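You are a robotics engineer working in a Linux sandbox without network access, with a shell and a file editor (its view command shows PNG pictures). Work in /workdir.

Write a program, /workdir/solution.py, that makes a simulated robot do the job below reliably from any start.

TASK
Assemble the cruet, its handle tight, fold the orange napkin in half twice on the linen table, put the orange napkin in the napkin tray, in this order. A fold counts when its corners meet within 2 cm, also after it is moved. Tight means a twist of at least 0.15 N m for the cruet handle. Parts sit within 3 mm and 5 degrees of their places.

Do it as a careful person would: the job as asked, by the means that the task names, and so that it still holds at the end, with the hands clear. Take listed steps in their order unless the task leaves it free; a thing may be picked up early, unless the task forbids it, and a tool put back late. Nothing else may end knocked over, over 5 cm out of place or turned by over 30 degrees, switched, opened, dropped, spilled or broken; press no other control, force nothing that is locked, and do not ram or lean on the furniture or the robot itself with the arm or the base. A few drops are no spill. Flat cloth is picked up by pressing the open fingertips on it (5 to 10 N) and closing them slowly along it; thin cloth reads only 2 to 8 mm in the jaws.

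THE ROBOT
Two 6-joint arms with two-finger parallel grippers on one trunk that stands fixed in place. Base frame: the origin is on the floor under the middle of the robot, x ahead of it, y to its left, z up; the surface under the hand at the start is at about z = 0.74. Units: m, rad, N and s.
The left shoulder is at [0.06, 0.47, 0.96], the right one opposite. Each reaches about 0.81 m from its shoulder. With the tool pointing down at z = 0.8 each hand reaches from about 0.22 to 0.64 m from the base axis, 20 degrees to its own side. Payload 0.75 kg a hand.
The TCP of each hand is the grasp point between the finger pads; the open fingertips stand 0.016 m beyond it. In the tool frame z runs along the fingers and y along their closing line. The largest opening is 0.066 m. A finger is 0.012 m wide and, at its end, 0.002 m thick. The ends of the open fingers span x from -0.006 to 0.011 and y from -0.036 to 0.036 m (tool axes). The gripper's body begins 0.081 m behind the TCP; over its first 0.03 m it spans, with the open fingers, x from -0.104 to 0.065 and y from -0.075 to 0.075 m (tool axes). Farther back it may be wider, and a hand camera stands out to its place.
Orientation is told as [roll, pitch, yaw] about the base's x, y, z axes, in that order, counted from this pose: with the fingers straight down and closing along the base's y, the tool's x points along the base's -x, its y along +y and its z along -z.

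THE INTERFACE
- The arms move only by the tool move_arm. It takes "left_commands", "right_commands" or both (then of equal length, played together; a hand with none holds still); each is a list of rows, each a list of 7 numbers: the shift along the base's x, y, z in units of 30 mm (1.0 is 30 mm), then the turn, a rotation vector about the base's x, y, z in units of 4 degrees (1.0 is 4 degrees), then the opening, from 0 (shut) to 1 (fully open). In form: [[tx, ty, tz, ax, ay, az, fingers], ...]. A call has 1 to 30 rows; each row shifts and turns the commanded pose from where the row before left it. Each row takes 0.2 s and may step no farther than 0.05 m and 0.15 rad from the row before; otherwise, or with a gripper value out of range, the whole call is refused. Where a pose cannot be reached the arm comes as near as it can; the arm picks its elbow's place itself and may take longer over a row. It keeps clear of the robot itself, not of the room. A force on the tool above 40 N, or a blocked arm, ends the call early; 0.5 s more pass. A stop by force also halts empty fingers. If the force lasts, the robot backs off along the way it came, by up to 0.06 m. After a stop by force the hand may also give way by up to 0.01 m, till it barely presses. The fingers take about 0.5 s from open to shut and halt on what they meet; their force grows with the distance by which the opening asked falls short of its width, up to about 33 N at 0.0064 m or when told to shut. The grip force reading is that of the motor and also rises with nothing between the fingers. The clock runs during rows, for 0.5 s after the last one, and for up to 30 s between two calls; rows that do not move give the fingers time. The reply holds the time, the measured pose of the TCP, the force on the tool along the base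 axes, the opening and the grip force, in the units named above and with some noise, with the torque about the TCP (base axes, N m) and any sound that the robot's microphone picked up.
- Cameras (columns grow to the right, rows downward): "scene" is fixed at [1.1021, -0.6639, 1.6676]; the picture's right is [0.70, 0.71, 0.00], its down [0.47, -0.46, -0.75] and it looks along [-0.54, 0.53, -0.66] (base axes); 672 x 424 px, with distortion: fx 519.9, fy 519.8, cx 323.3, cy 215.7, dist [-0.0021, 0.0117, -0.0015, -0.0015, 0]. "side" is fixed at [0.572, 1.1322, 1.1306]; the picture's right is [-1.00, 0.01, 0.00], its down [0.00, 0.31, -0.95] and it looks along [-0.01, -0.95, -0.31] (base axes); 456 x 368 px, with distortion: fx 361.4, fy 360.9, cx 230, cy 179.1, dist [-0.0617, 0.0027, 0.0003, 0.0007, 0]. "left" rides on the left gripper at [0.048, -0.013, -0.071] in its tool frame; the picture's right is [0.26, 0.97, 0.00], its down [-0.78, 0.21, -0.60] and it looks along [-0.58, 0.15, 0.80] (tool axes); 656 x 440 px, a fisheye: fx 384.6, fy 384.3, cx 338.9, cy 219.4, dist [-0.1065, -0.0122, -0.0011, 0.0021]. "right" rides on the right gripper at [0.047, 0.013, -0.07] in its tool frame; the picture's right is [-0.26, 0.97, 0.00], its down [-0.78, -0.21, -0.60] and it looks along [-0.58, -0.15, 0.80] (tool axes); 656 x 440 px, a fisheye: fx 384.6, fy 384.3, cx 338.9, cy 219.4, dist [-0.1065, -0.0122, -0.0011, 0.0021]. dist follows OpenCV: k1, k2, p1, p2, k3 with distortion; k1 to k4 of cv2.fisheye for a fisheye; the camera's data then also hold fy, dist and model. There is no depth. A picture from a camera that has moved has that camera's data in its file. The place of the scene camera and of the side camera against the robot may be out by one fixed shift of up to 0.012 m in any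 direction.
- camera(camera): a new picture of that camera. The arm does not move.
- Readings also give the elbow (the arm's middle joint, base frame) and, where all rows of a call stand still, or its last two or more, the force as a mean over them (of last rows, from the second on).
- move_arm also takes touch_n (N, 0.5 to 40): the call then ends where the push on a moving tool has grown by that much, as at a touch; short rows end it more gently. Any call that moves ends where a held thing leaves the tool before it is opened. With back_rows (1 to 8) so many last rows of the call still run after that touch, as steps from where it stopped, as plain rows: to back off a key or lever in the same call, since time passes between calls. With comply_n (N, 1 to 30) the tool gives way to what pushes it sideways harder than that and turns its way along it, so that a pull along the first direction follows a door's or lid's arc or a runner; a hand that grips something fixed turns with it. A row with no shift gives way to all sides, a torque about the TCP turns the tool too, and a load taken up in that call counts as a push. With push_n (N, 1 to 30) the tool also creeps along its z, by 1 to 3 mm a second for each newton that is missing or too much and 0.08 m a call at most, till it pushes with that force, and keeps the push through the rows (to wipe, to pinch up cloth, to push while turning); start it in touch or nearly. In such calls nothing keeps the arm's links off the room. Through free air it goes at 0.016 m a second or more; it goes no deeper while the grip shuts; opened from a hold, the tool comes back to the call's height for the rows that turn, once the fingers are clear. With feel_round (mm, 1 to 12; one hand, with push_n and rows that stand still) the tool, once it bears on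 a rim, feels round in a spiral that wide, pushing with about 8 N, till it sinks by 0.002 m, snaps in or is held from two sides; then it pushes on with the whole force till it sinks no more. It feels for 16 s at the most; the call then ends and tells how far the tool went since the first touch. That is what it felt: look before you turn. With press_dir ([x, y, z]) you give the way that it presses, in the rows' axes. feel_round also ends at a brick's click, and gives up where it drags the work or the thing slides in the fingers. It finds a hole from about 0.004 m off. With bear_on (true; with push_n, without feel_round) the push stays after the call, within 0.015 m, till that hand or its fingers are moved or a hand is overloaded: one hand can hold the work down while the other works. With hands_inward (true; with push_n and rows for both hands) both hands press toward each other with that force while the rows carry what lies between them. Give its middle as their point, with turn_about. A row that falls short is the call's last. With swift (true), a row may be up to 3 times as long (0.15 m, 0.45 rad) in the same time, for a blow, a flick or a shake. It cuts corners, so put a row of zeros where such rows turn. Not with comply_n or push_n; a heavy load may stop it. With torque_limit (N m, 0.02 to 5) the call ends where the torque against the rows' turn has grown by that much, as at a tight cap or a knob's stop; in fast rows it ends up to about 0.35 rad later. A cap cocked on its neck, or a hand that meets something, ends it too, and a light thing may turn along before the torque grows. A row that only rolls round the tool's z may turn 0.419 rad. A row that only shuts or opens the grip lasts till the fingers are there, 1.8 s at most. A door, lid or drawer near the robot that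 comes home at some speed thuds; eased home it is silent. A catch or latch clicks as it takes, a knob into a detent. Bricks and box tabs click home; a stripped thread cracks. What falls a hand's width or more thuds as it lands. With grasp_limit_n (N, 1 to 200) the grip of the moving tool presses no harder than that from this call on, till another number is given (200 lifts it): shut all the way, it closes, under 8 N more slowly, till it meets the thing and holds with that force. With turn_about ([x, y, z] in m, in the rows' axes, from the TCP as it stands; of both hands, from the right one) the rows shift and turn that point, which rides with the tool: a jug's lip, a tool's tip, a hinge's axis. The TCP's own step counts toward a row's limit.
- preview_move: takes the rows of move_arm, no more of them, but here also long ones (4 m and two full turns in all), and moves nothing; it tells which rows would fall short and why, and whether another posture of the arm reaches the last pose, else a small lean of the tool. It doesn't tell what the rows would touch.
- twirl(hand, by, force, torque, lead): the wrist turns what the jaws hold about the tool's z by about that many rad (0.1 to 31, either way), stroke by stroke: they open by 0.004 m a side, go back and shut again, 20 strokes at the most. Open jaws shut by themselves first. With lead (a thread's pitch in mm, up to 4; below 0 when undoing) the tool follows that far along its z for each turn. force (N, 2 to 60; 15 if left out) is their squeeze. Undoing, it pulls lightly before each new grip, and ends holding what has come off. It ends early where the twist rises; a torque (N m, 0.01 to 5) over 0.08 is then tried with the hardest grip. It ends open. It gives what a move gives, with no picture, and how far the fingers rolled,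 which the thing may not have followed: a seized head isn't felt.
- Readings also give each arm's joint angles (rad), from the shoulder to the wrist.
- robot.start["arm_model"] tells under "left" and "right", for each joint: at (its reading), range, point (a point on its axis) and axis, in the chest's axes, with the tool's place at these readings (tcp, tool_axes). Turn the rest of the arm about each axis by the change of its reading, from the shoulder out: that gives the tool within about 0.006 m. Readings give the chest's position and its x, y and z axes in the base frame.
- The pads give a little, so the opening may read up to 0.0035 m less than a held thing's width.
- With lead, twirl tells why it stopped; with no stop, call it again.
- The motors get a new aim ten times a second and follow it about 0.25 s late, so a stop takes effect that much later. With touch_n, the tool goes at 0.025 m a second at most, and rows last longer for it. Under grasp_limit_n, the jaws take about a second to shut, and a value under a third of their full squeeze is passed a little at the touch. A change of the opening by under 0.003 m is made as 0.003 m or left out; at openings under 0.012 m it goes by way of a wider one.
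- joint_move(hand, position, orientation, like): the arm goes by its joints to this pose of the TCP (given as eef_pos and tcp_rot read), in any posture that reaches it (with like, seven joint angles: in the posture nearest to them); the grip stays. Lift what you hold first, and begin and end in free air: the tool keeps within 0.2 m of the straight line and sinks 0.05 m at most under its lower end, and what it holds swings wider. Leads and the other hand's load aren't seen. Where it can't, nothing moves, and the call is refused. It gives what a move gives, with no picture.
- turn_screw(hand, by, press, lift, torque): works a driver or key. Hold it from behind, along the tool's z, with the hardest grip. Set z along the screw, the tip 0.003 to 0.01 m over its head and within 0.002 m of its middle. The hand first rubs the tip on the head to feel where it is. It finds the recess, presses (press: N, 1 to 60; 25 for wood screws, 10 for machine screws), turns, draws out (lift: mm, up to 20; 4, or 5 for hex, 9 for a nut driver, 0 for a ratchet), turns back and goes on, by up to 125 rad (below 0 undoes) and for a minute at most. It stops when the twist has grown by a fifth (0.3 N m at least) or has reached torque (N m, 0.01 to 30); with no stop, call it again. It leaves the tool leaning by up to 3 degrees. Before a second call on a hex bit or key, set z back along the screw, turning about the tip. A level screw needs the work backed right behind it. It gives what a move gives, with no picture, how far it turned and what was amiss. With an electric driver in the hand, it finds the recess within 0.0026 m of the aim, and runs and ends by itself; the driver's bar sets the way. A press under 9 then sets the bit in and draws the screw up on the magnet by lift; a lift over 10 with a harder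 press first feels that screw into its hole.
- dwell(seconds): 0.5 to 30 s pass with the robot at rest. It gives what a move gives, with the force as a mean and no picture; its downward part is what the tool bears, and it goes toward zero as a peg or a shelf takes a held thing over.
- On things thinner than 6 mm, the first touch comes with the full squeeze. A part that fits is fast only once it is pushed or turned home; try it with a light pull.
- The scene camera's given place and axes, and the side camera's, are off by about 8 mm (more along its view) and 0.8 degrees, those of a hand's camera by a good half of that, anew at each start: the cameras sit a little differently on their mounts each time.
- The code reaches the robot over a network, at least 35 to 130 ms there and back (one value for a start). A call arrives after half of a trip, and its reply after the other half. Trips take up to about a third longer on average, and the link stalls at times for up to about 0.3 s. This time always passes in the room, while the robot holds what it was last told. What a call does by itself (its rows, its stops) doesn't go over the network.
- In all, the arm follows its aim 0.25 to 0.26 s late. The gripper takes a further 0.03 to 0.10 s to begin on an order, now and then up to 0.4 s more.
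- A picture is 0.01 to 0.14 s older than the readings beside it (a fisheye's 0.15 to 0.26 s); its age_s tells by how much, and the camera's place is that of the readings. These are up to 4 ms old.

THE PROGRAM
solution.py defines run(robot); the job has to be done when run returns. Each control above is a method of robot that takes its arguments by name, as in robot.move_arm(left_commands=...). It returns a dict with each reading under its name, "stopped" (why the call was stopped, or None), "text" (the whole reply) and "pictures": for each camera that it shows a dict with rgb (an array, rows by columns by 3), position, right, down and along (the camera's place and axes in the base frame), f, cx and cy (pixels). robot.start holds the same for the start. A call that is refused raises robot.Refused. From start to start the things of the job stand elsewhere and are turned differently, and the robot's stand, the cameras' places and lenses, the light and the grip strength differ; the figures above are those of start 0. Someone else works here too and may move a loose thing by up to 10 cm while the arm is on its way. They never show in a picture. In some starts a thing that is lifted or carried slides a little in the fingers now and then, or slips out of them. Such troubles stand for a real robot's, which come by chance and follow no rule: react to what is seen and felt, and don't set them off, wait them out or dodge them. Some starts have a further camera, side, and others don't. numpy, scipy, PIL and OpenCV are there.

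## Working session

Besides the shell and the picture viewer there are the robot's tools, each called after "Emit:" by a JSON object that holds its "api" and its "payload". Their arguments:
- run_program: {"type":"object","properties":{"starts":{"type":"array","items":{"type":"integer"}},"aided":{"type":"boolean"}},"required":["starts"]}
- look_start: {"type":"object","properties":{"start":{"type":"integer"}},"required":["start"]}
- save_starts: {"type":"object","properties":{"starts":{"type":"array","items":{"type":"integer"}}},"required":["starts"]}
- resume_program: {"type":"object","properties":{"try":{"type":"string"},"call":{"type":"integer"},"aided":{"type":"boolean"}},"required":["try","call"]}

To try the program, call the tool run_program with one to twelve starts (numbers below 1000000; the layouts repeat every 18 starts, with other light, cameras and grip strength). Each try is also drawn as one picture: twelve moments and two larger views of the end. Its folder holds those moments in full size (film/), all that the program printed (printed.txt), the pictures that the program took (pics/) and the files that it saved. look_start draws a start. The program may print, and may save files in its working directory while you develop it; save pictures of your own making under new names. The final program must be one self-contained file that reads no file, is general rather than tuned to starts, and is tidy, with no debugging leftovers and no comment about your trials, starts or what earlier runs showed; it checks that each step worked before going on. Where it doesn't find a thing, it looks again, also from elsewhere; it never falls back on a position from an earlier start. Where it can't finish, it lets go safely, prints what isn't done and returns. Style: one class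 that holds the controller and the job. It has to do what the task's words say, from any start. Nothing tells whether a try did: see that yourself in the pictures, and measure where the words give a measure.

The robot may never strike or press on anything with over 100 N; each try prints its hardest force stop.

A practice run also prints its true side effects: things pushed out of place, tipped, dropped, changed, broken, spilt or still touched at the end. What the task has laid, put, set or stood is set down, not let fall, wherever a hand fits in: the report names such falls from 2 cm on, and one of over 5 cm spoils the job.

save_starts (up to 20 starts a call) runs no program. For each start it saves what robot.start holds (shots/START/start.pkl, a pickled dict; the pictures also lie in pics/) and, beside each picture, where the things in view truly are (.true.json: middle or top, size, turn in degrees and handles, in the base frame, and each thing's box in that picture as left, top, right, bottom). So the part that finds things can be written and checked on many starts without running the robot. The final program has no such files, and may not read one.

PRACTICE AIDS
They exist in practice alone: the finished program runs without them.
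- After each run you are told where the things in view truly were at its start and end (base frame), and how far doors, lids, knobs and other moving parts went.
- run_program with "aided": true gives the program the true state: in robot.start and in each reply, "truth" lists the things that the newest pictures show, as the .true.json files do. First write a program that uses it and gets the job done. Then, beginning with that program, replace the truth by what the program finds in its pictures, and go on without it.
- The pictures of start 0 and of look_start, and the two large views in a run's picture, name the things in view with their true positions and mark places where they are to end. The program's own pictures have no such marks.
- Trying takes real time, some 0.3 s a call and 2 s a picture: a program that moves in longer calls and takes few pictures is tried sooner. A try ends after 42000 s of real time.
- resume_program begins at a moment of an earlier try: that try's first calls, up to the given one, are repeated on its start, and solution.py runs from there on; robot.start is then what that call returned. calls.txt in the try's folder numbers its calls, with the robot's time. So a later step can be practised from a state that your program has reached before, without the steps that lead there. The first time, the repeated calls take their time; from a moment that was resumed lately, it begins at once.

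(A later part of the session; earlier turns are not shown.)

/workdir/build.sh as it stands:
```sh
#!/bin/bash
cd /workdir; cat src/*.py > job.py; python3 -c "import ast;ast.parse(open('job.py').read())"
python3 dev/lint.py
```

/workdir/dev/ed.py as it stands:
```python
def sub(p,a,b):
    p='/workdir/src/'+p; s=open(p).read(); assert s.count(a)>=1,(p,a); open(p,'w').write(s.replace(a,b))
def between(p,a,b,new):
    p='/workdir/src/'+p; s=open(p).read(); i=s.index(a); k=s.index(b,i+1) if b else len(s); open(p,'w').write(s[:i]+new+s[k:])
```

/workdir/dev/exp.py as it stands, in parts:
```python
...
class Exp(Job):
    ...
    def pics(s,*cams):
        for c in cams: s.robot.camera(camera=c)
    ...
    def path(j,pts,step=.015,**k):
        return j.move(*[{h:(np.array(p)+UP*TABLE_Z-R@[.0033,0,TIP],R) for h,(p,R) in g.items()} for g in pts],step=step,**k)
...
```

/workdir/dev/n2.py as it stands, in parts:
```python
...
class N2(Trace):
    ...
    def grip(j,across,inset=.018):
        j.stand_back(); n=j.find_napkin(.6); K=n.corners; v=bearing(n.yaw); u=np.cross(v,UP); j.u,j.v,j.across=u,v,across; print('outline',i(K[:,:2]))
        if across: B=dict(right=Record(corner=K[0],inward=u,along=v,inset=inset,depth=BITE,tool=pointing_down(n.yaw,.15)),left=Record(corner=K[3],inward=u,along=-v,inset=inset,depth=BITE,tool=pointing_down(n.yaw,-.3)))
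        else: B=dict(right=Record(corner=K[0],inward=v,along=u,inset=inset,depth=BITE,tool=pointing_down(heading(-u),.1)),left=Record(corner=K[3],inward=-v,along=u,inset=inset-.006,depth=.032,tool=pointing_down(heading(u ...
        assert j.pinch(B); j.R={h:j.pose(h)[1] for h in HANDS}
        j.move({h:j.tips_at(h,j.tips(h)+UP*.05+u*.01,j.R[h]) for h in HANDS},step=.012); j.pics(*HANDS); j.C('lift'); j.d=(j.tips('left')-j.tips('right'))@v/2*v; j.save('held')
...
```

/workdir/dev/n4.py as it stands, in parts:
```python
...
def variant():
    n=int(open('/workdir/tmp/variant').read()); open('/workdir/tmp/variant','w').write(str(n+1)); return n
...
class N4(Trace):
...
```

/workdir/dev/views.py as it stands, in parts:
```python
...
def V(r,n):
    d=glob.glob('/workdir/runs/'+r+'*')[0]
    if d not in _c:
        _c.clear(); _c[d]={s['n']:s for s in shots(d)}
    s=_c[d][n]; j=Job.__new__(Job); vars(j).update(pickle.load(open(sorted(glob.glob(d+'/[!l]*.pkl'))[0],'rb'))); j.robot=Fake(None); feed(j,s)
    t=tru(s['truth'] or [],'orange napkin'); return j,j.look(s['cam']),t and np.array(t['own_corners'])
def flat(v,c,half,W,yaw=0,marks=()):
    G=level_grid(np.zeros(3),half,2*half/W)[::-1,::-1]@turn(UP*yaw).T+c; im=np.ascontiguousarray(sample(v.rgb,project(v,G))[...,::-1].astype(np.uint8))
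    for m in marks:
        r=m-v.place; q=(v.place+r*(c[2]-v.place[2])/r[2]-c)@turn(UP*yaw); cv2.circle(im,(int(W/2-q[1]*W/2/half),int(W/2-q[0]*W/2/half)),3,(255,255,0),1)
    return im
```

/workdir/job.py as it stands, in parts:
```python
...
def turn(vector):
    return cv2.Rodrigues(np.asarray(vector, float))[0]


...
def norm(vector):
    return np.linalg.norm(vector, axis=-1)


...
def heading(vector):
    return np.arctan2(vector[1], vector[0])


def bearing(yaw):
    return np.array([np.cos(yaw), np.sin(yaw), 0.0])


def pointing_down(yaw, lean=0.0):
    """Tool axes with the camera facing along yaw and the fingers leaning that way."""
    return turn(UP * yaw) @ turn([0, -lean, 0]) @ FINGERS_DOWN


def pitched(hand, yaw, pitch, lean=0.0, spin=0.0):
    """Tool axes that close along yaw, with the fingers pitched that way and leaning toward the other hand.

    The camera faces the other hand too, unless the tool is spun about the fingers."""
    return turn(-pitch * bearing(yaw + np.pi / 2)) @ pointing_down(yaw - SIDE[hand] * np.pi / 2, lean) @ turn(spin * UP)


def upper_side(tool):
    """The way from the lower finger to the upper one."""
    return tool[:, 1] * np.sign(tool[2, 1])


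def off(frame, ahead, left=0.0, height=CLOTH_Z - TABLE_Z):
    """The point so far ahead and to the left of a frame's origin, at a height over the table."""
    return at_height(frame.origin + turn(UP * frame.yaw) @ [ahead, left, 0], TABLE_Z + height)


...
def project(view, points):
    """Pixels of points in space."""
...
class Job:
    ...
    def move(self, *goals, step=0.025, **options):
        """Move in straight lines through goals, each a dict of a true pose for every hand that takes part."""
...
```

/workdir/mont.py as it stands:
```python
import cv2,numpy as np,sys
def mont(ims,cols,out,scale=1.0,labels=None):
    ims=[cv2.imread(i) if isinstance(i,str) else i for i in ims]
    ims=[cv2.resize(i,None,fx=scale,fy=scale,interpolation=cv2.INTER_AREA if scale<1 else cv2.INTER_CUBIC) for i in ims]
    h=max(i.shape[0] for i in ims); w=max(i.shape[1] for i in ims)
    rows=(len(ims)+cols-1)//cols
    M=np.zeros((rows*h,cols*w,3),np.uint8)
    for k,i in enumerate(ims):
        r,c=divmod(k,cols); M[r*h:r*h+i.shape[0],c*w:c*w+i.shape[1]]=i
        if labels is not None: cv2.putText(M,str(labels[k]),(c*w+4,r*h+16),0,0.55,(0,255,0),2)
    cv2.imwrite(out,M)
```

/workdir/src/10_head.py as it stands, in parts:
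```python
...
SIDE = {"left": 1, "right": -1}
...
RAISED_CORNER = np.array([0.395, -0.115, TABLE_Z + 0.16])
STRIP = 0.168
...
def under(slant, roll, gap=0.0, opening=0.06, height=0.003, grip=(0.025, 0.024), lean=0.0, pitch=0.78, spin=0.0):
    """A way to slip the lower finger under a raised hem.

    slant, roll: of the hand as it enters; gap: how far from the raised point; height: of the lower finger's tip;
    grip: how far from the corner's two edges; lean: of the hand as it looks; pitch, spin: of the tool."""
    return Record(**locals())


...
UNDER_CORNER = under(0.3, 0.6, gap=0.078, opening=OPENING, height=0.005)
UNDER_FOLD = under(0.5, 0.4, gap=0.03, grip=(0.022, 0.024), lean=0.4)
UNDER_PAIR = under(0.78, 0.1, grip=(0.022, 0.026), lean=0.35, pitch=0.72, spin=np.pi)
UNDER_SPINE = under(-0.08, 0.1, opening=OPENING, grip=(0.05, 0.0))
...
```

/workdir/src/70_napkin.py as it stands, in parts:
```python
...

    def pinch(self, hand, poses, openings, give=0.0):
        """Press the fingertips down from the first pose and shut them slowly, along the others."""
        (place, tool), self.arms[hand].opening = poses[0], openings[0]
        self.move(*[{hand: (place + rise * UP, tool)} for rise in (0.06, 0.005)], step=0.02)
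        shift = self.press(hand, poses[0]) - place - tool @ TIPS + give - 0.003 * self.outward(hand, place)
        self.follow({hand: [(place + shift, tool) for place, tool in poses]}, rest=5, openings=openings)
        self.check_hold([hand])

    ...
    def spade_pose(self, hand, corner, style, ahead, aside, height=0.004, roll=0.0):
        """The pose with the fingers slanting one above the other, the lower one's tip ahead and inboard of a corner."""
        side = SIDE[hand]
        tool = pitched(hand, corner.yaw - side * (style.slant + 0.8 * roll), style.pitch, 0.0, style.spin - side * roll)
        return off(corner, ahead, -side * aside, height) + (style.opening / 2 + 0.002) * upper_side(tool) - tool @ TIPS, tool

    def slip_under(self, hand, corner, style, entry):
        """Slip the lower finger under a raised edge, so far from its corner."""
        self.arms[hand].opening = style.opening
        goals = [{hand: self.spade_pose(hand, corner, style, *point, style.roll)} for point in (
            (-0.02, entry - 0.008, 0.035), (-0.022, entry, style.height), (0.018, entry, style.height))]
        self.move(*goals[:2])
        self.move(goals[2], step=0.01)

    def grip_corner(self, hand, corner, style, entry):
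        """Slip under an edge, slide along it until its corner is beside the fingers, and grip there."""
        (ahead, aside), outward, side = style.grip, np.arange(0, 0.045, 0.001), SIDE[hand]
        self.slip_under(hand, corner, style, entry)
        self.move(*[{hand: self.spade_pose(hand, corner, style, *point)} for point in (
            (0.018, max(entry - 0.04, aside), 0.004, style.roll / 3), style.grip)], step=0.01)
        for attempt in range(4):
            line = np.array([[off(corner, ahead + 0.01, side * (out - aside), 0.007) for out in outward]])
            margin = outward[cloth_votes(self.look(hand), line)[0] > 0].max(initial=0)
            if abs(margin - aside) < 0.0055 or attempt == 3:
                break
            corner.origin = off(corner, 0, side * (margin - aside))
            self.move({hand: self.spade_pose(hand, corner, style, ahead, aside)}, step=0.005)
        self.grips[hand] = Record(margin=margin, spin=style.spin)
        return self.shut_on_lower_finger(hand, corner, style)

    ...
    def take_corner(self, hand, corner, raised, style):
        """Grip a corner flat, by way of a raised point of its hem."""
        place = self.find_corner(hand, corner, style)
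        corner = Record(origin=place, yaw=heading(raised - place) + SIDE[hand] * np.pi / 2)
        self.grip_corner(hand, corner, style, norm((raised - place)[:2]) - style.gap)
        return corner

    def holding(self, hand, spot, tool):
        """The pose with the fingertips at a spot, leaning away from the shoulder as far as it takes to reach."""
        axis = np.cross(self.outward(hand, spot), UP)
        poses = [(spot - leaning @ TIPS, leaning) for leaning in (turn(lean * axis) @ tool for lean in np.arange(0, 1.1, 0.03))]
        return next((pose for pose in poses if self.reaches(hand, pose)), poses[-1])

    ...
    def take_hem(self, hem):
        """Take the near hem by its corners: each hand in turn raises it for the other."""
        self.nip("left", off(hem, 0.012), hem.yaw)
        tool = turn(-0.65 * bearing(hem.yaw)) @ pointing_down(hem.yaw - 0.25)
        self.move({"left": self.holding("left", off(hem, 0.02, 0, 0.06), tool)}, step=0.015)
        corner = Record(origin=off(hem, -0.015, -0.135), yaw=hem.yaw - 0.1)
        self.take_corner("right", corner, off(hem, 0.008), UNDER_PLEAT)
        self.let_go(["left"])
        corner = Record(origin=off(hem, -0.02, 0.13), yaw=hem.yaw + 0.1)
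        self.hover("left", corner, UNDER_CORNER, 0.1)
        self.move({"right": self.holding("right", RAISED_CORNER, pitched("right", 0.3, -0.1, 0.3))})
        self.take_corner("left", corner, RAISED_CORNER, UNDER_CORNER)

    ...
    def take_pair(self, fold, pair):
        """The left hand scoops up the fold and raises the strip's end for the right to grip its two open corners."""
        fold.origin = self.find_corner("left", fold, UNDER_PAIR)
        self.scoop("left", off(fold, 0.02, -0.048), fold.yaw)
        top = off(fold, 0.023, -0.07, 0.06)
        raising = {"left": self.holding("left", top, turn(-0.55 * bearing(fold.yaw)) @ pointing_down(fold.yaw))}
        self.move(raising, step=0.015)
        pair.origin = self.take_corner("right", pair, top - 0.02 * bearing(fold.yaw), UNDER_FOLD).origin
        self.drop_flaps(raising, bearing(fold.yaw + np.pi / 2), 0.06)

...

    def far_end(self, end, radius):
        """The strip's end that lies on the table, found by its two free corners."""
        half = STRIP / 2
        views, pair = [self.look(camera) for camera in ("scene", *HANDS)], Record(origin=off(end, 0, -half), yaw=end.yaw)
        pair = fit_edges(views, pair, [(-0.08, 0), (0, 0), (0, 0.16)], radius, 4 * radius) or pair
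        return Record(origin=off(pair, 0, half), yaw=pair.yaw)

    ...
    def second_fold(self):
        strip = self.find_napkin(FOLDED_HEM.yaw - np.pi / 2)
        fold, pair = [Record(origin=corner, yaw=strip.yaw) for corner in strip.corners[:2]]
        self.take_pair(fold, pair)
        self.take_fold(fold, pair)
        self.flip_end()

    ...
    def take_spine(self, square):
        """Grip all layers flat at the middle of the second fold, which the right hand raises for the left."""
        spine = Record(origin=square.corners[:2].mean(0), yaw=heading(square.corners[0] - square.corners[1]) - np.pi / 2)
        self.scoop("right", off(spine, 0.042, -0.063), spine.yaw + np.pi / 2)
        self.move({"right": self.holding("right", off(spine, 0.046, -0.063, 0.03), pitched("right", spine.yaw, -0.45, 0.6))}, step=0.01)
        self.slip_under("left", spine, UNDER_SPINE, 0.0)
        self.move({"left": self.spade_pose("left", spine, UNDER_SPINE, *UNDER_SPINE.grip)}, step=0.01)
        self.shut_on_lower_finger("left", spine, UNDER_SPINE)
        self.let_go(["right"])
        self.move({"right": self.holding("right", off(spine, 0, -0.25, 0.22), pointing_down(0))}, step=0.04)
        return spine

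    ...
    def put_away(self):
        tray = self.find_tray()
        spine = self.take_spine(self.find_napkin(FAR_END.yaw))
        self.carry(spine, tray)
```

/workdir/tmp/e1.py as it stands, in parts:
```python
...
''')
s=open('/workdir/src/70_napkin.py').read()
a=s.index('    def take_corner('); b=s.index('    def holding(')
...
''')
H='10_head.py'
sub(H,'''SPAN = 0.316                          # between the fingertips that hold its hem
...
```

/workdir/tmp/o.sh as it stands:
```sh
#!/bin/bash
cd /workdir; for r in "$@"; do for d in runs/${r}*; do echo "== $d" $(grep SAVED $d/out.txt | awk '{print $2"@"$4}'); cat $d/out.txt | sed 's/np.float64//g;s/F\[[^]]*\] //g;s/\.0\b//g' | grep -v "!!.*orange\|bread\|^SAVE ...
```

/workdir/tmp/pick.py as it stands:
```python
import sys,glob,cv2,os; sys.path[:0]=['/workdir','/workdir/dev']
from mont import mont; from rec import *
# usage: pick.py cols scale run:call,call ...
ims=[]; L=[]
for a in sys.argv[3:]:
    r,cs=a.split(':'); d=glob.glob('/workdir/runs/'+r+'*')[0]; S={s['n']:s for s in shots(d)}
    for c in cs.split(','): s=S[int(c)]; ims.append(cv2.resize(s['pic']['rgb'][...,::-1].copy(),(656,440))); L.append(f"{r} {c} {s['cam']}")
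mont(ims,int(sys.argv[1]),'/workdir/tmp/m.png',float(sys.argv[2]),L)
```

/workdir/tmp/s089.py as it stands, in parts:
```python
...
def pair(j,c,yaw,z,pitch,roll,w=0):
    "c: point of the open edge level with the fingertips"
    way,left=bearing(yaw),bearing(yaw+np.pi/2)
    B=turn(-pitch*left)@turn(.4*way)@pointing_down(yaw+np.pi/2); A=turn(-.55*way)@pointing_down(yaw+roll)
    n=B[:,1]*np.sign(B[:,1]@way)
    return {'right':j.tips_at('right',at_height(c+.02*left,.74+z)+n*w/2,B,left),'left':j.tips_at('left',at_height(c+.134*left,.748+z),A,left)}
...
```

Emit:
{"api": "run_program", "payload": {"starts": [0,3,4,8,9], "aided": true}}

```text
start 0: the program ran to its end; ended at 200 s after 134 calls; force stops 0; side effects: dinner napkin is still touched; picture: runs/111_start0/film.png
truly, at the start (base frame, m): salt pot middle [0.355, -0.272, 0.775], turned -90.0 degrees; pepper pot middle [0.355, -0.342, 0.775], turned -90.0 degrees; oregano pot middle [0.433, -0.45, 0.775], turned -90.0 degrees; mustard pot middle [0.352, -0.418, 0.775], turned -90.0 degrees; cruet column middle [0.5, -0.45, 0.771], turned -90.0 degrees; cruet handle middle [0.55, -0.42, 0.764], turned -90.0 degrees; orange napkin middle [0.452, 0.001, 0.741], its own corners [[0.273, 0.178, 0.741], [0.278, -0.178, 0.741], [0.629, -0.172, 0.741], [0.625, 0.174, 0.741]], 98% lying open; linen table top [0.545, -0.02, 0.74], turned -90.0 degrees; napkin tray top [0.445, 0.32, 0.745], turned -90.0 degrees; cruet tray middle [0.445, -0.36, 0.746], turned -90.0 degrees; cruet stand middle [0.489, -0.324, 0.783], turned -90.0 degrees; napkin tray middle [0.445, 0.32, 0.755], turned -90.0 degrees
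truly, at the end (base frame, m): salt pot middle [0.355, -0.272, 0.775], turned -90.0 degrees; pepper pot middle [0.355, -0.342, 0.775], turned -90.0 degrees; oregano pot middle [0.433, -0.45, 0.775], turned -90.0 degrees; mustard pot middle [0.352, -0.418, 0.775], turned -90.0 degrees; cruet column middle [0.5, -0.45, 0.771], turned -90.0 degrees; cruet handle middle [0.55, -0.42, 0.764], turned -90.0 degrees; orange napkin middle [0.498, -0.036, 0.75], its own corners [[0.336, -0.033, 0.809], [0.597, -0.197, 0.742], [0.599, -0.199, 0.741], [0.335, -0.031, 0.806]], 44% lying open; linen table top [0.545, -0.02, 0.74], turned -90.0 degrees; napkin tray top [0.445, 0.32, 0.745], turned -90.0 degrees; napkin tray middle [0.445, 0.32, 0.755], turned -90.0 degrees; cruet stand middle [0.489, -0.324, 0.783], turned -90.0 degrees; cruet tray middle [0.445, -0.36, 0.746], turned -90.0 degrees

start 3: the program ran to its end; ended at 193 s after 131 calls; force stops 0; side effects: dinner napkin is still touched; picture: runs/111_start3/film.png
truly, at the start (base frame, m): salt pot middle [0.355, -0.272, 0.775], turned -90.0 degrees; pepper pot middle [0.355, -0.342, 0.775], turned -90.0 degrees; oregano pot middle [0.433, -0.45, 0.775], turned -90.0 degrees; mustard pot middle [0.352, -0.418, 0.775], turned -90.0 degrees; cruet column middle [0.5, -0.45, 0.771], turned -90.0 degrees; cruet handle middle [0.55, -0.42, 0.764], turned -90.0 degrees; orange napkin middle [0.42, -0.032, 0.741], its own corners [[0.253, 0.156, 0.741], [0.235, -0.199, 0.741], [0.586, -0.215, 0.741], [0.603, 0.131, 0.741]], 98% lying open; linen table top [0.545, -0.02, 0.74], turned -90.0 degrees; napkin tray top [0.445, 0.32, 0.745], turned -90.0 degrees; cruet tray middle [0.445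, -0.36, 0.746], turned -90.0 degrees; cruet stand middle [0.489, -0.324, 0.783], turned -90.0 degrees; napkin tray middle [0.445, 0.32, 0.755], turned -90.0 degrees
truly, at the end (base frame, m): salt pot middle [0.355, -0.272, 0.775], turned -90.0 degrees; pepper pot middle [0.355, -0.342, 0.775], turned -90.0 degrees; oregano pot middle [0.433, -0.45, 0.775], turned -90.0 degrees; mustard pot middle [0.352, -0.418, 0.775], turned -90.0 degrees; cruet column middle [0.5, -0.45, 0.771], turned -90.0 degrees; cruet handle middle [0.55, -0.42, 0.764], turned -90.0 degrees; orange napkin middle [0.482, -0.031, 0.75], its own corners [[0.315, -0.033, 0.811], [0.591, -0.188, 0.741], [0.596, -0.189, 0.741], [0.315, -0.031, 0.811]], 45% lying open; linen table top [0.545, -0.02, 0.74], turned -90.0 degrees; napkin tray top [0.445, 0.32, 0.745], turned -90.0 degrees; napkin tray middle [0.445, 0.32, 0.755], turned -90.0 degrees; cruet stand middle [0.489, -0.324, 0.783], turned -90.0 degrees; cruet tray middle [0.445, -0.36, 0.746], turned -90.0 degrees

start 4: the program ran to its end; ended at 108 s after 77 calls; force stops 0; side effects: dinner napkin is still touched; picture: runs/111_start4/film.png
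truly, at the start (base frame, m): salt pot middle [0.355, -0.272, 0.775], turned -90.0 degrees; pepper pot middle [0.355, -0.342, 0.775], turned -90.0 degrees; oregano pot middle [0.433, -0.45, 0.775], turned -90.0 degrees; mustard pot middle [0.352, -0.418, 0.775], turned -90.0 degrees; cruet column middle [0.5, -0.45, 0.771], turned -90.0 degrees; cruet handle middle [0.55, -0.42, 0.764], turned -90.0 degrees; orange napkin middle [0.414, -0.021, 0.741], its own corners [[0.21, 0.126, 0.741], [0.27, -0.225, 0.741], [0.616, -0.164, 0.741], [0.558, 0.178, 0.741]], 98% lying open; linen table top [0.545, -0.02, 0.74], turned -90.0 degrees; napkin tray top [0.445, 0.32, 0.745], turned -90.0 degrees; cruet tray middle [0.445, -0.36, 0.746], turned -90.0 degrees; cruet stand middle [0.489, -0.324, 0.783], turned -90.0 degrees; napkin tray middle [0.445, 0.32, 0.755], turned -90.0 degrees
truly, at the end (base frame, m): salt pot middle [0.355, -0.272, 0.775], turned -90.0 degrees; pepper pot middle [0.355, -0.342, 0.775], turned -90.0 degrees; oregano pot middle [0.433, -0.45, 0.775], turned -90.0 degrees; mustard pot middle [0.352, -0.418, 0.775], turned -90.0 degrees; cruet column middle [0.5, -0.45, 0.771], turned -90.0 degrees; cruet handle middle [0.55, -0.42, 0.764], turned -90.0 degrees; orange napkin middle [0.491, -0.009, 0.768], its own corners [[0.302, 0.118, 0.741], [0.401, -0.128, 0.927], [0.632, -0.187, 0.741], [0.649, 0.167, 0.741]], 76% lying open; linen table top [0.545, -0.02, 0.74], turned -90.0 degrees; napkin tray top [0.445, 0.32, 0.745], turned -90.0 degrees; napkin tray middle [0.445, 0.32, 0.755], turned -90.0 degrees; cruet stand middle [0.489, -0.324, 0.783], turned -90.0 degrees; cruet tray middle [0.445, -0.36, 0.746], turned -90.0 degrees

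start 8: the program ran to its end; ended at 216 s after 138 calls; force stops 0; side effects: dinner napkin is still touched; picture: runs/111_start8/film.png
truly, at the start (base frame, m): salt pot middle [0.355, -0.272, 0.775], turned -90.0 degrees; pepper pot middle [0.355, -0.342, 0.775], turned -90.0 degrees; oregano pot middle [0.433, -0.45, 0.775], turned -90.0 degrees; mustard pot middle [0.352, -0.418, 0.775], turned -90.0 degrees; cruet column middle [0.5, -0.45, 0.771], turned -90.0 degrees; cruet handle middle [0.55, -0.42, 0.764], turned -90.0 degrees; orange napkin middle [0.472, -0.046, 0.741], its own corners [[0.296, 0.134, 0.741], [0.296, -0.222, 0.741], [0.647, -0.221, 0.741], [0.647, 0.125, 0.741]], 97% lying open; linen table top [0.545, -0.02, 0.74], turned -90.0 degrees; napkin tray top [0.445, 0.32, 0.745], turned -90.0 degrees; cruet tray middle [0.445, -0.36, 0.746], turned -90.0 degrees; cruet stand middle [0.489, -0.324, 0.783], turned -90.0 degrees; napkin tray middle [0.445, 0.32, 0.755], turned -90.0 degrees
truly, at the end (base frame, m): salt pot middle [0.355, -0.272, 0.775], turned -90.0 degrees; pepper pot middle [0.355, -0.342, 0.775], turned -90.0 degrees; oregano pot middle [0.433, -0.45, 0.775], turned -90.0 degrees; mustard pot middle [0.352, -0.418, 0.775], turned -90.0 degrees; cruet column middle [0.5, -0.45, 0.771], turned -90.0 degrees; cruet handle middle [0.55, -0.42, 0.764], turned -90.0 degrees; orange napkin middle [0.489, -0.044, 0.75], its own corners [[0.321, -0.049, 0.803], [0.607, -0.196, 0.741], [0.605, -0.196, 0.741], [0.322, -0.046, 0.806]], 44% lying open; linen table top [0.545, -0.02, 0.74], turned -90.0 degrees; napkin tray top [0.445, 0.32, 0.745], turned -90.0 degrees; napkin tray middle [0.445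, 0.32, 0.755], turned -90.0 degrees; cruet stand middle [0.489, -0.324, 0.783], turned -90.0 degrees; cruet tray middle [0.445, -0.36, 0.746], turned -90.0 degrees

start 9: the program ran to its end; ended at 203 s after 147 calls; force stops 0; side effects: dinner napkin is still touched; picture: runs/111_start9/film.png
truly, at the start (base frame, m): salt pot middle [0.355, -0.272, 0.775], turned -90.0 degrees; pepper pot middle [0.355, -0.342, 0.775], turned -90.0 degrees; oregano pot middle [0.433, -0.45, 0.775], turned -90.0 degrees; mustard pot middle [0.352, -0.418, 0.775], turned -90.0 degrees; cruet column middle [0.5, -0.45, 0.771], turned -90.0 degrees; cruet handle middle [0.55, -0.42, 0.764], turned -90.0 degrees; orange napkin middle [0.502, -0.036, 0.741], its own corners [[0.314, 0.132, 0.741], [0.338, -0.223, 0.741], [0.688, -0.2, 0.741], [0.666, 0.146, 0.741]], 97% lying open; linen table top [0.545, -0.02, 0.74], turned -90.0 degrees; napkin tray top [0.445, 0.32, 0.745], turned -90.0 degrees; cruet tray middle [0.445, -0.36, 0.746], turned -90.0 degrees; cruet stand middle [0.489, -0.324, 0.783], turned -90.0 degrees; napkin tray middle [0.445, 0.32, 0.755], turned -90.0 degrees
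truly, at the end (base frame, m): salt pot middle [0.355, -0.272, 0.775], turned -90.0 degrees; pepper pot middle [0.355, -0.342, 0.775], turned -90.0 degrees; oregano pot middle [0.433, -0.45, 0.775], turned -90.0 degrees; mustard pot middle [0.352, -0.418, 0.775], turned -90.0 degrees; cruet column middle [0.5, -0.45, 0.771], turned -90.0 degrees; cruet handle middle [0.55, -0.42, 0.764], turned -90.0 degrees; orange napkin middle [0.475, -0.029, 0.749], its own corners [[0.306, -0.022, 0.806], [0.58, -0.191, 0.742], [0.581, -0.192, 0.741], [0.305, -0.022, 0.803]], 45% lying open; linen table top [0.545, -0.02, 0.74], turned -90.0 degrees; napkin tray top [0.445, 0.32, 0.745], turned -90.0 degrees; napkin tray middle [0.445, 0.32, 0.755], turned -90.0 degrees; cruet stand middle [0.489, -0.324, 0.783], turned -90.0 degrees; cruet tray middle [0.445, -0.36, 0.746], turned -90.0 degrees
```

```bash
cd /workdir; tmp/o.sh 111
```

```text
== runs/111_start0 survey@25 take@43 two@70 hang@80 fold1@93 pair@118
[29] found [[270,176],[276,-176],[628,-160],[622,174]] size [363,355] yaw 0.01 fill 0.96 err [4,3,12,3]
[43] found [[350,168],[354,-186],[702,-172],[654,174]] size [369,356] yaw 0.02 fill 0.9 err [7,2,5,2]
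[48] hold w[18,154] l 
[52] fit 1.05 moved [-3,1] -50 true 1[4,-1]
[56] margin 29 moved 0 tip [25,24,5] 1[13,-8,18]
[57] hold w[18,16] r 1[24,3,-28]
[64] fit 1.15 moved [-16,-4] 75 true 0[3,1]
[68] margin 24 moved 0 tip [26,-24,6] 0[15,9,21]
[69] hold w[16,16] l 0[19,0,-31]
[76] hold w[14,16] l 0[16,4,-26] r 1[12,-1,-33]
span 317 w[14,16] l 0[11,3,-26] r 1[20,4,-34]
[84] fit 0.55 moved [10,-13] 45 true 3[0,-2] 2[-2,0]
[88] fit 0.62 moved [-1,1] -22 true 3[1,-4] 2[-1,-2]
[90] drop w[14,16] r 1[20,5,-33] at[33,-158,13] l 0[15,1,-25] at[21,153,15]
[93] ## fold1 0-3[-4,-4] 1-2[3,0] z [3,2,1,1] gap 6 top 9
[97] found [[418,134],[326,-8],[610,-208],[718,-80]] size [375,184] yaw -0.61 fill 0.93 err [1,3]
[99] fit 1.10 moved [2,2] 50 true
[105] hold w[24,397] l 
[109] fit 1.07 moved [-11,-6] -50 true 0[6,3] 3[5,3]
[113] margin 28 moved 0 tip [24,24,4] 0[16,-5,26] 3[18,-6,24]
[114] hold w[24,18] r 0[19,-1,-33] 3[20,1,-31]
[116] drop w[24,18] l  at[24,109,63]
[122] fit 0.92 moved [-6,-30] 325 true
[132] margin 24 moved 42 tip [25,-15,3]
[133] hold w[0,18] l 
the napkin is not in the fingers
== runs/111_start3 survey@25 take@43 two@72 hang@81 fold1@94 pair@119
[29] found [[256,152],[234,-198],[582,-218],[604,124]] size [363,357] yaw -0.07 fill 0.96 err [5,1,5,7]
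[43] found [[344,164],[346,-194],[658,-208],[702,138]] size [361,361] yaw -0.05 fill 0.92 err [6,5,5,8]
[48] hold w[19,152] l 
[52] fit 1.10 moved [-14,3] -125 true 1[3,1]
[56] margin 28 moved 0 tip [24,25,6] 1[13,-6,18]
[57] hold w[19,17] r 1[23,3,-27]
[64] fit 1.16 moved [1,20] -25 true 0[1,4]
[70] margin 21 moved 8 tip [25,-22,2] 0[7,7,29]
[71] hold w[17,15] l 0[24,-2,-36]
[77] hold w[17,15] l 0[13,0,-37] r 1[13,-2,-32]
span 316 w[17,15] l 0[9,3,-37] r 1[21,1,-29]
[85] fit 0.40 moved [6,-3] 30 true 3[5,0] 2[5,1]
[89] fit 0.51 moved [1,1] 8 true 3[4,-2] 2[4,1]
[91] drop w[17,15] r 1[21,3,-29] at[32,-157,13] l 0[9,4,-36] at[22,156,13]
[94] ## fold1 0-3[-5,-6] 1-2[1,-1] z [3,1,1,1] gap 8 top 6
[98] found [[398,130],[310,-14],[608,-200],[698,-58]] size [368,183] yaw -0.57 fill 0.95 err [1,2]
[100] fit 1.13 moved [-2,3] 50 true
[106] hold w[59,403] l 
[110] fit 1.15 moved [-10,-10] 0 true 0[7,1] 3[3,5]
[114] margin 27 moved 0 tip [23,22,3] 0[16,-3,24] 3[15,-1,23]
[115] hold w[25,19] r 0[15,0,-31] 3[13,0,-30]
[117] drop w[25,19] l  at[28,111,60]
[123] fit 0.97 moved [-10,-26] 300 true
[129] margin 24 moved 26 tip [21,-26,2]
[130] hold w[0,17] l 
the napkin is not in the fingers
== runs/111_start4 survey@25 take@47
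[29] found [[210,122],[270,-226],[614,-166],[554,174]] size [362,356] yaw 0.16 fill 0.96 err [4,1,3,6]
[47] found [[330,156],[344,-200],[696,-168],[616,172]] size [359,362] yaw 0.07 fill 0.9 err [7,4,2,6]
[53] hold w[18,150] l 
[57] fit 1.07 moved [3,-4] -50 true 1[0,3]
[63] margin 23 moved 9 tip [24,25,7] 1[10,4,24]
[64] hold w[18,18] r 1[11,2,-28]
[71] fit 1.17 moved [-4,5] 50 true 0[1,4]
[75] margin 23 moved 0 tip [25,-24,6] 0[-3,8,1]
[76] hold w[0,14] l 
the napkin is not in the fingers
== runs/111_start8 survey@28 take@45 two@75 hang@85 fold1@98 pair@122
[32] found [[300,136],[298,-216],[644,-216],[648,124]] size [361,355] yaw -0.03 fill 0.96 err [4,6,6,1]
[45] found [[352,156],[356,-200],[662,-218],[698,132]] size [356,360] yaw -0.07 fill 0.91 err [10,5,3,2]
[53] hold w[20,152] l 
[57] fit 1.13 moved [-12,-6] -75 true 1[0,-4]
[61] margin 26 moved 0 tip [26,26,6] 1[10,-10,20]
[62] hold w[20,17] r 1[26,6,-32]
[69] fit 1.11 moved [-4,16] -25 true 0[-4,-4]
[73] margin 21 moved 0 tip [24,-25,6] 0[4,2,23]
[74] hold w[17,17] l 0[12,-5,-35]
[81] hold w[17,17] l 0[2,-2,-29] r 1[19,1,-34]
span 323 w[17,17] l 0[4,-6,-30] r 1[20,5,-31]
[89] fit 0.26 moved [11,-10] 30 true 3[-8,1] 2[-3,3]
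[93] fit 0.56 moved [0,2] -15 true 3[-7,-2] 2[-3,-1]
[95] drop w[17,17] r 1[19,7,-31] at[33,-160,12] l 0[6,-5,-33] at[23,159,12]
[98] ## fold1 0-3[-4,-6] 1-2[0,-2] z [4,1,1,1] gap 8 top 5
[102] found [[408,132],[322,-12],[614,-202],[708,-60]] size [363,177] yaw -0.58 fill 0.97 err [8,6]
[104] fit 1.05 moved [-2,4] 50 true
[109] hold w[66,396] l 
[113] fit 1.18 moved [-8,-10] 0 true 0[5,-7] 3[1,-6]
[117] margin 28 moved 0 tip [21,23,6] 0[14,-13,25] 3[13,-11,25]
[118] hold w[23,17] r 0[26,6,-34] 3[24,6,-34]
[120] drop w[23,17] l  at[20,112,60]
[126] fit 0.84 moved [-4,-35] 375 true
[136] margin 0 moved 78 tip [37,17,3]
[137] hold w[0,17] l 
the napkin is not in the fingers
== runs/111_start9 survey@35 take@52 two@83 hang@93 fold1@106 pair@131
[39] found [[316,132],[340,-224],[692,-202],[666,146]] size [366,359] yaw 0.05 fill 0.95 err [2,2,4,0]
[52] found [[350,148],[360,-206],[698,-206],[694,150]] size [356,360] yaw 0 fill 0.96 err [5,3,4,1]
[61] hold w[18,150] l 
[65] fit 1.09 moved [-4,-6] -75 true 1[-2,1]
[69] margin 29 moved 0 tip [25,24,7] 1[8,-6,21]
[70] hold w[18,15] r 1[21,7,-30]
[77] fit 1.11 moved [-1,17] -25 true 0[-1,-1]
[81] margin 28 moved 0 tip [24,-26,5] 0[8,15,19]
[82] hold w[15,14] l 0[26,-6,-35]
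[89] hold w[15,14] l 0[12,1,-31] r 1[19,6,-30]
span 313 w[15,15] l 0[15,-5,-33] r 1[19,7,-29]
[97] fit 0.34 moved [8,7] -60 true 3[-1,4] 2[1,4]
[101] fit 0.56 moved [0,2] -8 true 3[-1,1] 2[0,2]
[103] drop w[15,14] r 1[20,6,-28] at[31,-157,13] l 0[20,-5,-33] at[24,151,12]
[106] ## fold1 0-3[-5,-5] 1-2[1,1] z [1,2,1,1] gap 7 top 6
[110] found [[398,146],[304,4],[590,-200],[692,-60]] size [369,182] yaw -0.63 fill 0.97 err [4,6]
[112] fit 1.03 moved [0,5] 0 true
[118] hold w[88,398] l 
[122] fit 1.10 moved [-9,-8] -25 true 0[2,-1] 3[1,-1]
[126] margin 29 moved 0 tip [22,22,7] 0[13,-6,25] 3[14,-8,23]
[127] hold w[88,20] r 0[17,4,-34] 3[19,5,-32]
[129] drop w[88,20] l  at[21,114,60]
[135] fit 0.92 moved [-4,-33] 350 true
[145] margin 0 moved 41 tip [24,-20,2]
[146] hold w[0,20] l 
the napkin is not in the fingers
```

```bash
cd /workdir; grep camera runs/111_start0/calls.txt | tail -6 | cut -c1-30 | tr '\n' ' ';  python3 tmp/pick.py 3 .55 111_start0:122,126,132 111_start3:123,127,129 111_start4:71,75 111_start9:139
```

```text
122 185.3 s camera 126 191.5 s camera 128 193.2 s camera 130 194.9 s camera 132 196.5 s camera 134 199.6 s camera 
```

View /workdir/tmp/m.png

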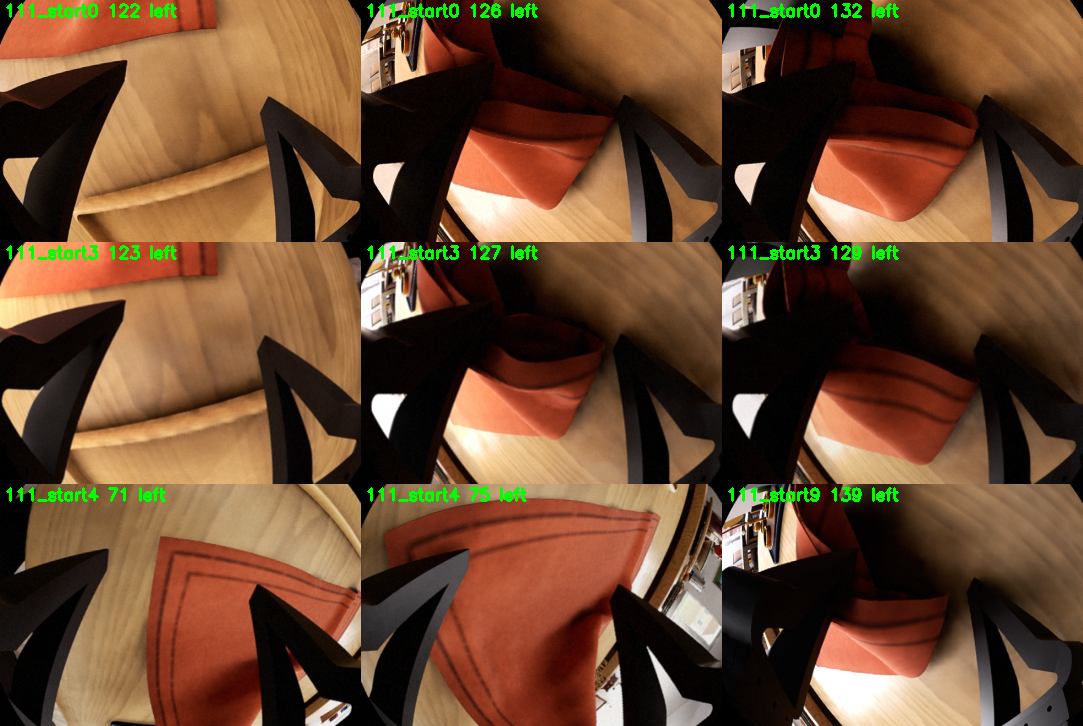

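```bash
cd /workdir; cat dev/views.py; cat > tmp/v1.py <<'E'
import sys; sys.path[:0]=['/workdir','/workdir/dev']
from views import *
from mont import mont
ims=[];L=[]
for r,n in (('111_start4',71),('111_start0',64),('111_start3',64),('111_start8',69),('111_start9',77)):
    j,v,C=V(r,n); im=v.rgb[...,::-1].astype(np.uint8).copy()
    c=Record(origin=C[0],yaw=heading(RAISED_CORNER-C[0])+np.pi/2); e=norm((RAISED_CORNER-C[0])[:2])-.078
    for a,col in ((0,(0,255,0)),(.018,(255,0,0))):
        for s in np.arange(0,e,.01): cv2.circle(im,tuple(project(v,off(c,a,-s)).astype(int)),2,col,-1)
        for h in np.arange(0,.1,.01): cv2.circle(im,tuple(project(v,off(c,a,-e,h)).astype(int)),2,(0,255,255),-1)
    ims.append(im[60:,150:560]); L.append(f'{r} {e:.3f}')
mont(ims,5,'/workdir/tmp/m.png',.65,L)
E
python3 tmp/v1.py
```

```text
"""calibrated views from recorded runs: V('101',62) -> job, view, true corners"""
from off import *
import glob,pickle
_c={}
def V(r,n):
    d=glob.glob('/workdir/runs/'+r+'*')[0]
    if d not in _c:
        _c.clear(); _c[d]={s['n']:s for s in shots(d)}
    s=_c[d][n]; j=Job.__new__(Job); vars(j).update(pickle.load(open(sorted(glob.glob(d+'/[!l]*.pkl'))[0],'rb'))); j.robot=Fake(None); feed(j,s)
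    t=tru(s['truth'] or [],'orange napkin'); return j,j.look(s['cam']),t and np.array(t['own_corners'])
def flat(v,c,half,W,yaw=0,marks=()):
    G=level_grid(np.zeros(3),half,2*half/W)[::-1,::-1]@turn(UP*yaw).T+c; im=np.ascontiguousarray(sample(v.rgb,project(v,G))[...,::-1].astype(np.uint8))
    for m in marks:
        r=m-v.place; q=(v.place+r*(c[2]-v.place[2])/r[2]-c)@turn(UP*yaw); cv2.circle(im,(int(W/2-q[1]*W/2/half),int(W/2-q[0]*W/2/half)),3,(255,255,0),1)
    return im
```

View /workdir/tmp/m.png

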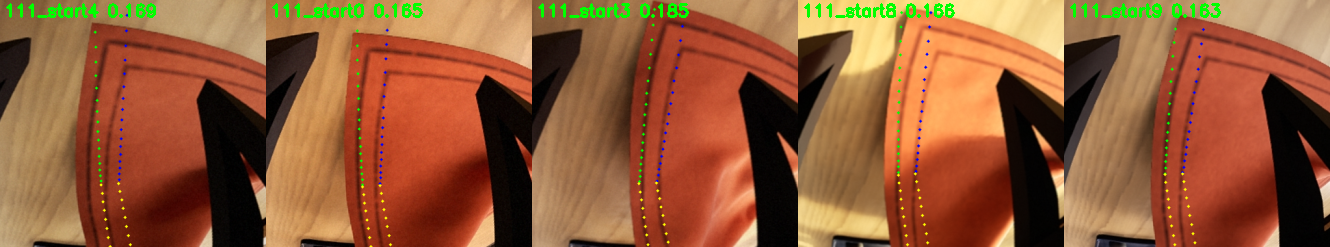

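```bash
cd /workdir && cat > tmp/e.py <<'E'
import sys; sys.path[:0]=['/workdir/dev']
from ed import *
sub('70_napkin.py','corner, RAISED_CORNER, UNDER_CORNER)','corner, RAISED_CORNER - [0.022, 0, 0], UNDER_CORNER)')
between('70_napkin.py','    def slip_under(','        for attempt in range(4):\n            line','''    def slip_under(self, hand, corner, style, entry):
        """Slip the lower finger under a raised edge, so far from its corner, and slide it to where it is to grip."""
        self.arms[hand].opening = style.opening
        goals = [{hand: self.spade_pose(hand, corner, style, *point)} for point in (
            (-0.02, entry - 0.008, 0.035, style.roll), (-0.022, entry, style.height, style.roll),
            (0.018, entry, style.height, style.roll), (0.018, max(entry - 0.04, style.grip[1]), 0.004, style.roll / 3), style.grip)]
        self.move(*goals[:2])
        self.move(*goals[2:], step=0.01)

    def grip_corner(self, hand, corner, style):
        """Shift along the edge that lies on the lower finger until its corner is seen where it should be, and grip."""
        (ahead, aside), outward, side = style.grip, np.arange(0, 0.045, 0.001), SIDE[hand]
''')
sub('70_napkin.py','''        self.grip_corner(hand, corner, style, norm((raised - place)[:2]) - style.gap)
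''','''        self.slip_under(hand, corner, style, norm((raised - place)[:2]) - style.gap)
        self.grip_corner(hand, corner, style)
''')
sub('70_napkin.py','''        self.move({"left": self.spade_pose("left", spine, UNDER_SPINE, *UNDER_SPINE.grip)}, step=0.01)
''','')
between('70_napkin.py','''        raising = {"left": self.holding("left", top''','    def far_end(','''        self.move({"left": self.holding("left", top, turn(-0.55 * bearing(fold.yaw)) @ pointing_down(fold.yaw))}, step=0.015)
        pair.origin = self.take_corner("right", pair, top - 0.02 * bearing(fold.yaw), UNDER_FOLD).origin

    def take_fold(self, fold, pair):
        """The left hand opens under the fold that it holds and swings round to grip its corner flat."""
        fold = Record(origin=off(pair, 0.003, STRIP), yaw=pair.yaw)
        place, tool = self.spade_pose("left", fold, BESIDE_FOLD, *BESIDE_FOLD.grip, 0.008)
        openings = np.linspace(0, BESIDE_FOLD.opening, 5)
        poses = [(place + (opening - openings[-1]) / 2 * upper_side(tool), tool) for opening in openings]
        self.move({"right": self.holding("right", off(pair, 0.024, 0.024, 0.02), pitched("right", pair.yaw, 0.5, 0.55)),
                   "left": poses[0]}, step=0.01)
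        self.follow({"left": poses}, rest=3, openings=openings)
        self.move({"left": self.spade_pose("left", fold, UNDER_PAIR, *UNDER_PAIR.grip)}, step=0.008)
        self.grip_corner("left", fold, UNDER_PAIR)

''')
between('10_head.py','UNDER_PAIR =','UNDER_SPINE','''BESIDE_FOLD = under(np.pi / 2, 0.0, grip=(0.02, 0.04), pitch=0.72, spin=np.pi)
UNDER_PAIR = under(0.7, 0.0, grip=(0.024, 0.028), lean=0.35, pitch=0.72, spin=np.pi)
''')
E
python3 tmp/e.py && ./build.sh && python3 tmp/d1.py 2 | sed -n '8,14p'
cat > solution.py <<'E'
import sys; sys.path[:0]=['/workdir/dev']
from n4 import *
class X(N4):
    def follow(j,p,**k):
        r=super().follow(p,**k)
        if len(k.get('openings',()))==5 and j.stage<2 and len(p)==1: j.pics('left')
        return r
def run(robot):
    v=variant(); j=X(robot,['111_start0/fold1','111_start9/fold1'][v])
    try: j.second_fold(); j.put_away()
    except Unfinished as e: print(e)
E
echo 0 > tmp/variant
```

```text
fold    l q5  1.09 lim  0.32(j1) over   0 x 361 z  33 tray   3 cruet 293 gap  57 [ 0.8  1.1 -0.5] 
fold    l q5  1.11 lim  0.32(j1) over   0 x 367 z  33 tray   3 cruet 294 gap  50 [ 0.8  1.1 -0.5] 
fold    l q5  0.42 lim  0.40(j1) over   0 x 336 z  49 tray  19 cruet 307 gap  51 [ 1.4  0.4 -0.4] 
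flip    r q5  0.43 lim  0.50(j1) over   0 x 200 z  53 tray 164 cruet 184 gap  38 [-0.2  0.4 -0.1] 
flip    l q5  0.36 lim  0.58(j1) over   0 x 261 z  38 tray   8 cruet 328 gap  38 [0.5 0.6 1.7] 
flip    r q5  0.44 lim  0.83(j1) over   0 x 202 z 147 tray 256 cruet 182 gap  44 [-0.2  0.4 -0.1] 
flip    l q5  0.58 lim  0.78(j1) over   0 x 262 z 129 tray  99 cruet 331 gap  44 [0.5 0.6 1.7] 
```

Emit:
{"api": "resume_program", "payload": {"try": "111_start0", "call": 93, "aided": true}}

```text
start 0: the program ran to its end; ended at 269 s after 82 calls; force stops 0; side effects: none; picture: runs/112_start0/film.png
truly, at the start (base frame, m): salt pot middle [0.355, -0.272, 0.775], turned -90.0 degrees; pepper pot middle [0.355, -0.342, 0.775], turned -90.0 degrees; oregano pot middle [0.433, -0.45, 0.775], turned -90.0 degrees; mustard pot middle [0.352, -0.418, 0.775], turned -90.0 degrees; cruet column middle [0.5, -0.45, 0.771], turned -90.0 degrees; cruet handle middle [0.55, -0.42, 0.764], turned -90.0 degrees; orange napkin middle [0.452, 0.001, 0.741], its own corners [[0.273, 0.178, 0.741], [0.278, -0.178, 0.741], [0.629, -0.172, 0.741], [0.625, 0.174, 0.741]], 98% lying open; linen table top [0.545, -0.02, 0.74], turned -90.0 degrees; napkin tray top [0.445, 0.32, 0.745], turned -90.0 degrees; cruet tray middle [0.445, -0.36, 0.746], turned -90.0 degrees; cruet stand middle [0.489, -0.324, 0.783], turned -90.0 degrees; napkin tray middle [0.445, 0.32, 0.755], turned -90.0 degrees
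truly, at the end (base frame, m): salt pot middle [0.355, -0.272, 0.775], turned -90.0 degrees; pepper pot middle [0.355, -0.342, 0.775], turned -90.0 degrees; oregano pot middle [0.433, -0.45, 0.775], turned -90.0 degrees; mustard pot middle [0.352, -0.418, 0.775], turned -90.0 degrees; cruet column middle [0.5, -0.45, 0.771], turned -90.0 degrees; cruet handle middle [0.55, -0.42, 0.764], turned -90.0 degrees; orange napkin middle [0.434, 0.331, 0.75], its own corners [[0.391, 0.213, 0.746], [0.344, 0.27, 0.747], [0.344, 0.268, 0.746], [0.386, 0.211, 0.747]], 26% lying open; linen table top [0.545, -0.02, 0.74], turned -90.0 degrees; napkin tray top [0.445, 0.32, 0.745], turned -90.0 degrees; napkin tray middle [0.445, 0.32, 0.755], turned -90.0 degrees; cruet tray middle [0.445, -0.36, 0.746], turned -90.0 degrees; cruet stand middle [0.489, -0.324, 0.783], turned -90.0 degrees
```

Emit:
{"api": "resume_program", "payload": {"try": "111_start9", "call": 106, "aided": true}}

```text
start 9: the program ran to its end; ended at 268 s after 80 calls; force stops 0; side effects: none; picture: runs/113_start9/film.png
truly, at the start (base frame, m): salt pot middle [0.355, -0.272, 0.775], turned -90.0 degrees; pepper pot middle [0.355, -0.342, 0.775], turned -90.0 degrees; oregano pot middle [0.433, -0.45, 0.775], turned -90.0 degrees; mustard pot middle [0.352, -0.418, 0.775], turned -90.0 degrees; cruet column middle [0.5, -0.45, 0.771], turned -90.0 degrees; cruet handle middle [0.55, -0.42, 0.764], turned -90.0 degrees; orange napkin middle [0.502, -0.036, 0.741], its own corners [[0.314, 0.132, 0.741], [0.338, -0.223, 0.741], [0.688, -0.2, 0.741], [0.666, 0.146, 0.741]], 97% lying open; linen table top [0.545, -0.02, 0.74], turned -90.0 degrees; napkin tray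 top [0.445, 0.32, 0.745], turned -90.0 degrees; cruet tray middle [0.445, -0.36, 0.746], turned -90.0 degrees; cruet stand middle [0.489, -0.324, 0.783], turned -90.0 degrees; napkin tray middle [0.445, 0.32, 0.755], turned -90.0 degrees
truly, at the end (base frame, m): salt pot middle [0.355, -0.272, 0.775], turned -90.0 degrees; pepper pot middle [0.355, -0.342, 0.775], turned -90.0 degrees; oregano pot middle [0.433, -0.45, 0.775], turned -90.0 degrees; mustard pot middle [0.352, -0.418, 0.775], turned -90.0 degrees; cruet column middle [0.5, -0.45, 0.771], turned -90.0 degrees; cruet handle middle [0.55, -0.42, 0.764], turned -90.0 degrees; orange napkin middle [0.446, 0.314, 0.749], its own corners [[0.38, 0.209, 0.76], [0.365, 0.244, 0.747], [0.365, 0.243, 0.746], [0.373, 0.212, 0.751]], 28% lying open; linen table top [0.545, -0.02, 0.74], turned -90.0 degrees; napkin tray top [0.445, 0.32, 0.745], turned -90.0 degrees; napkin tray middle [0.445, 0.32, 0.755], turned -90.0 degrees; cruet tray middle [0.445, -0.36, 0.746], turned -90.0 degrees; cruet stand middle [0.489, -0.324, 0.783], turned -90.0 degrees
```

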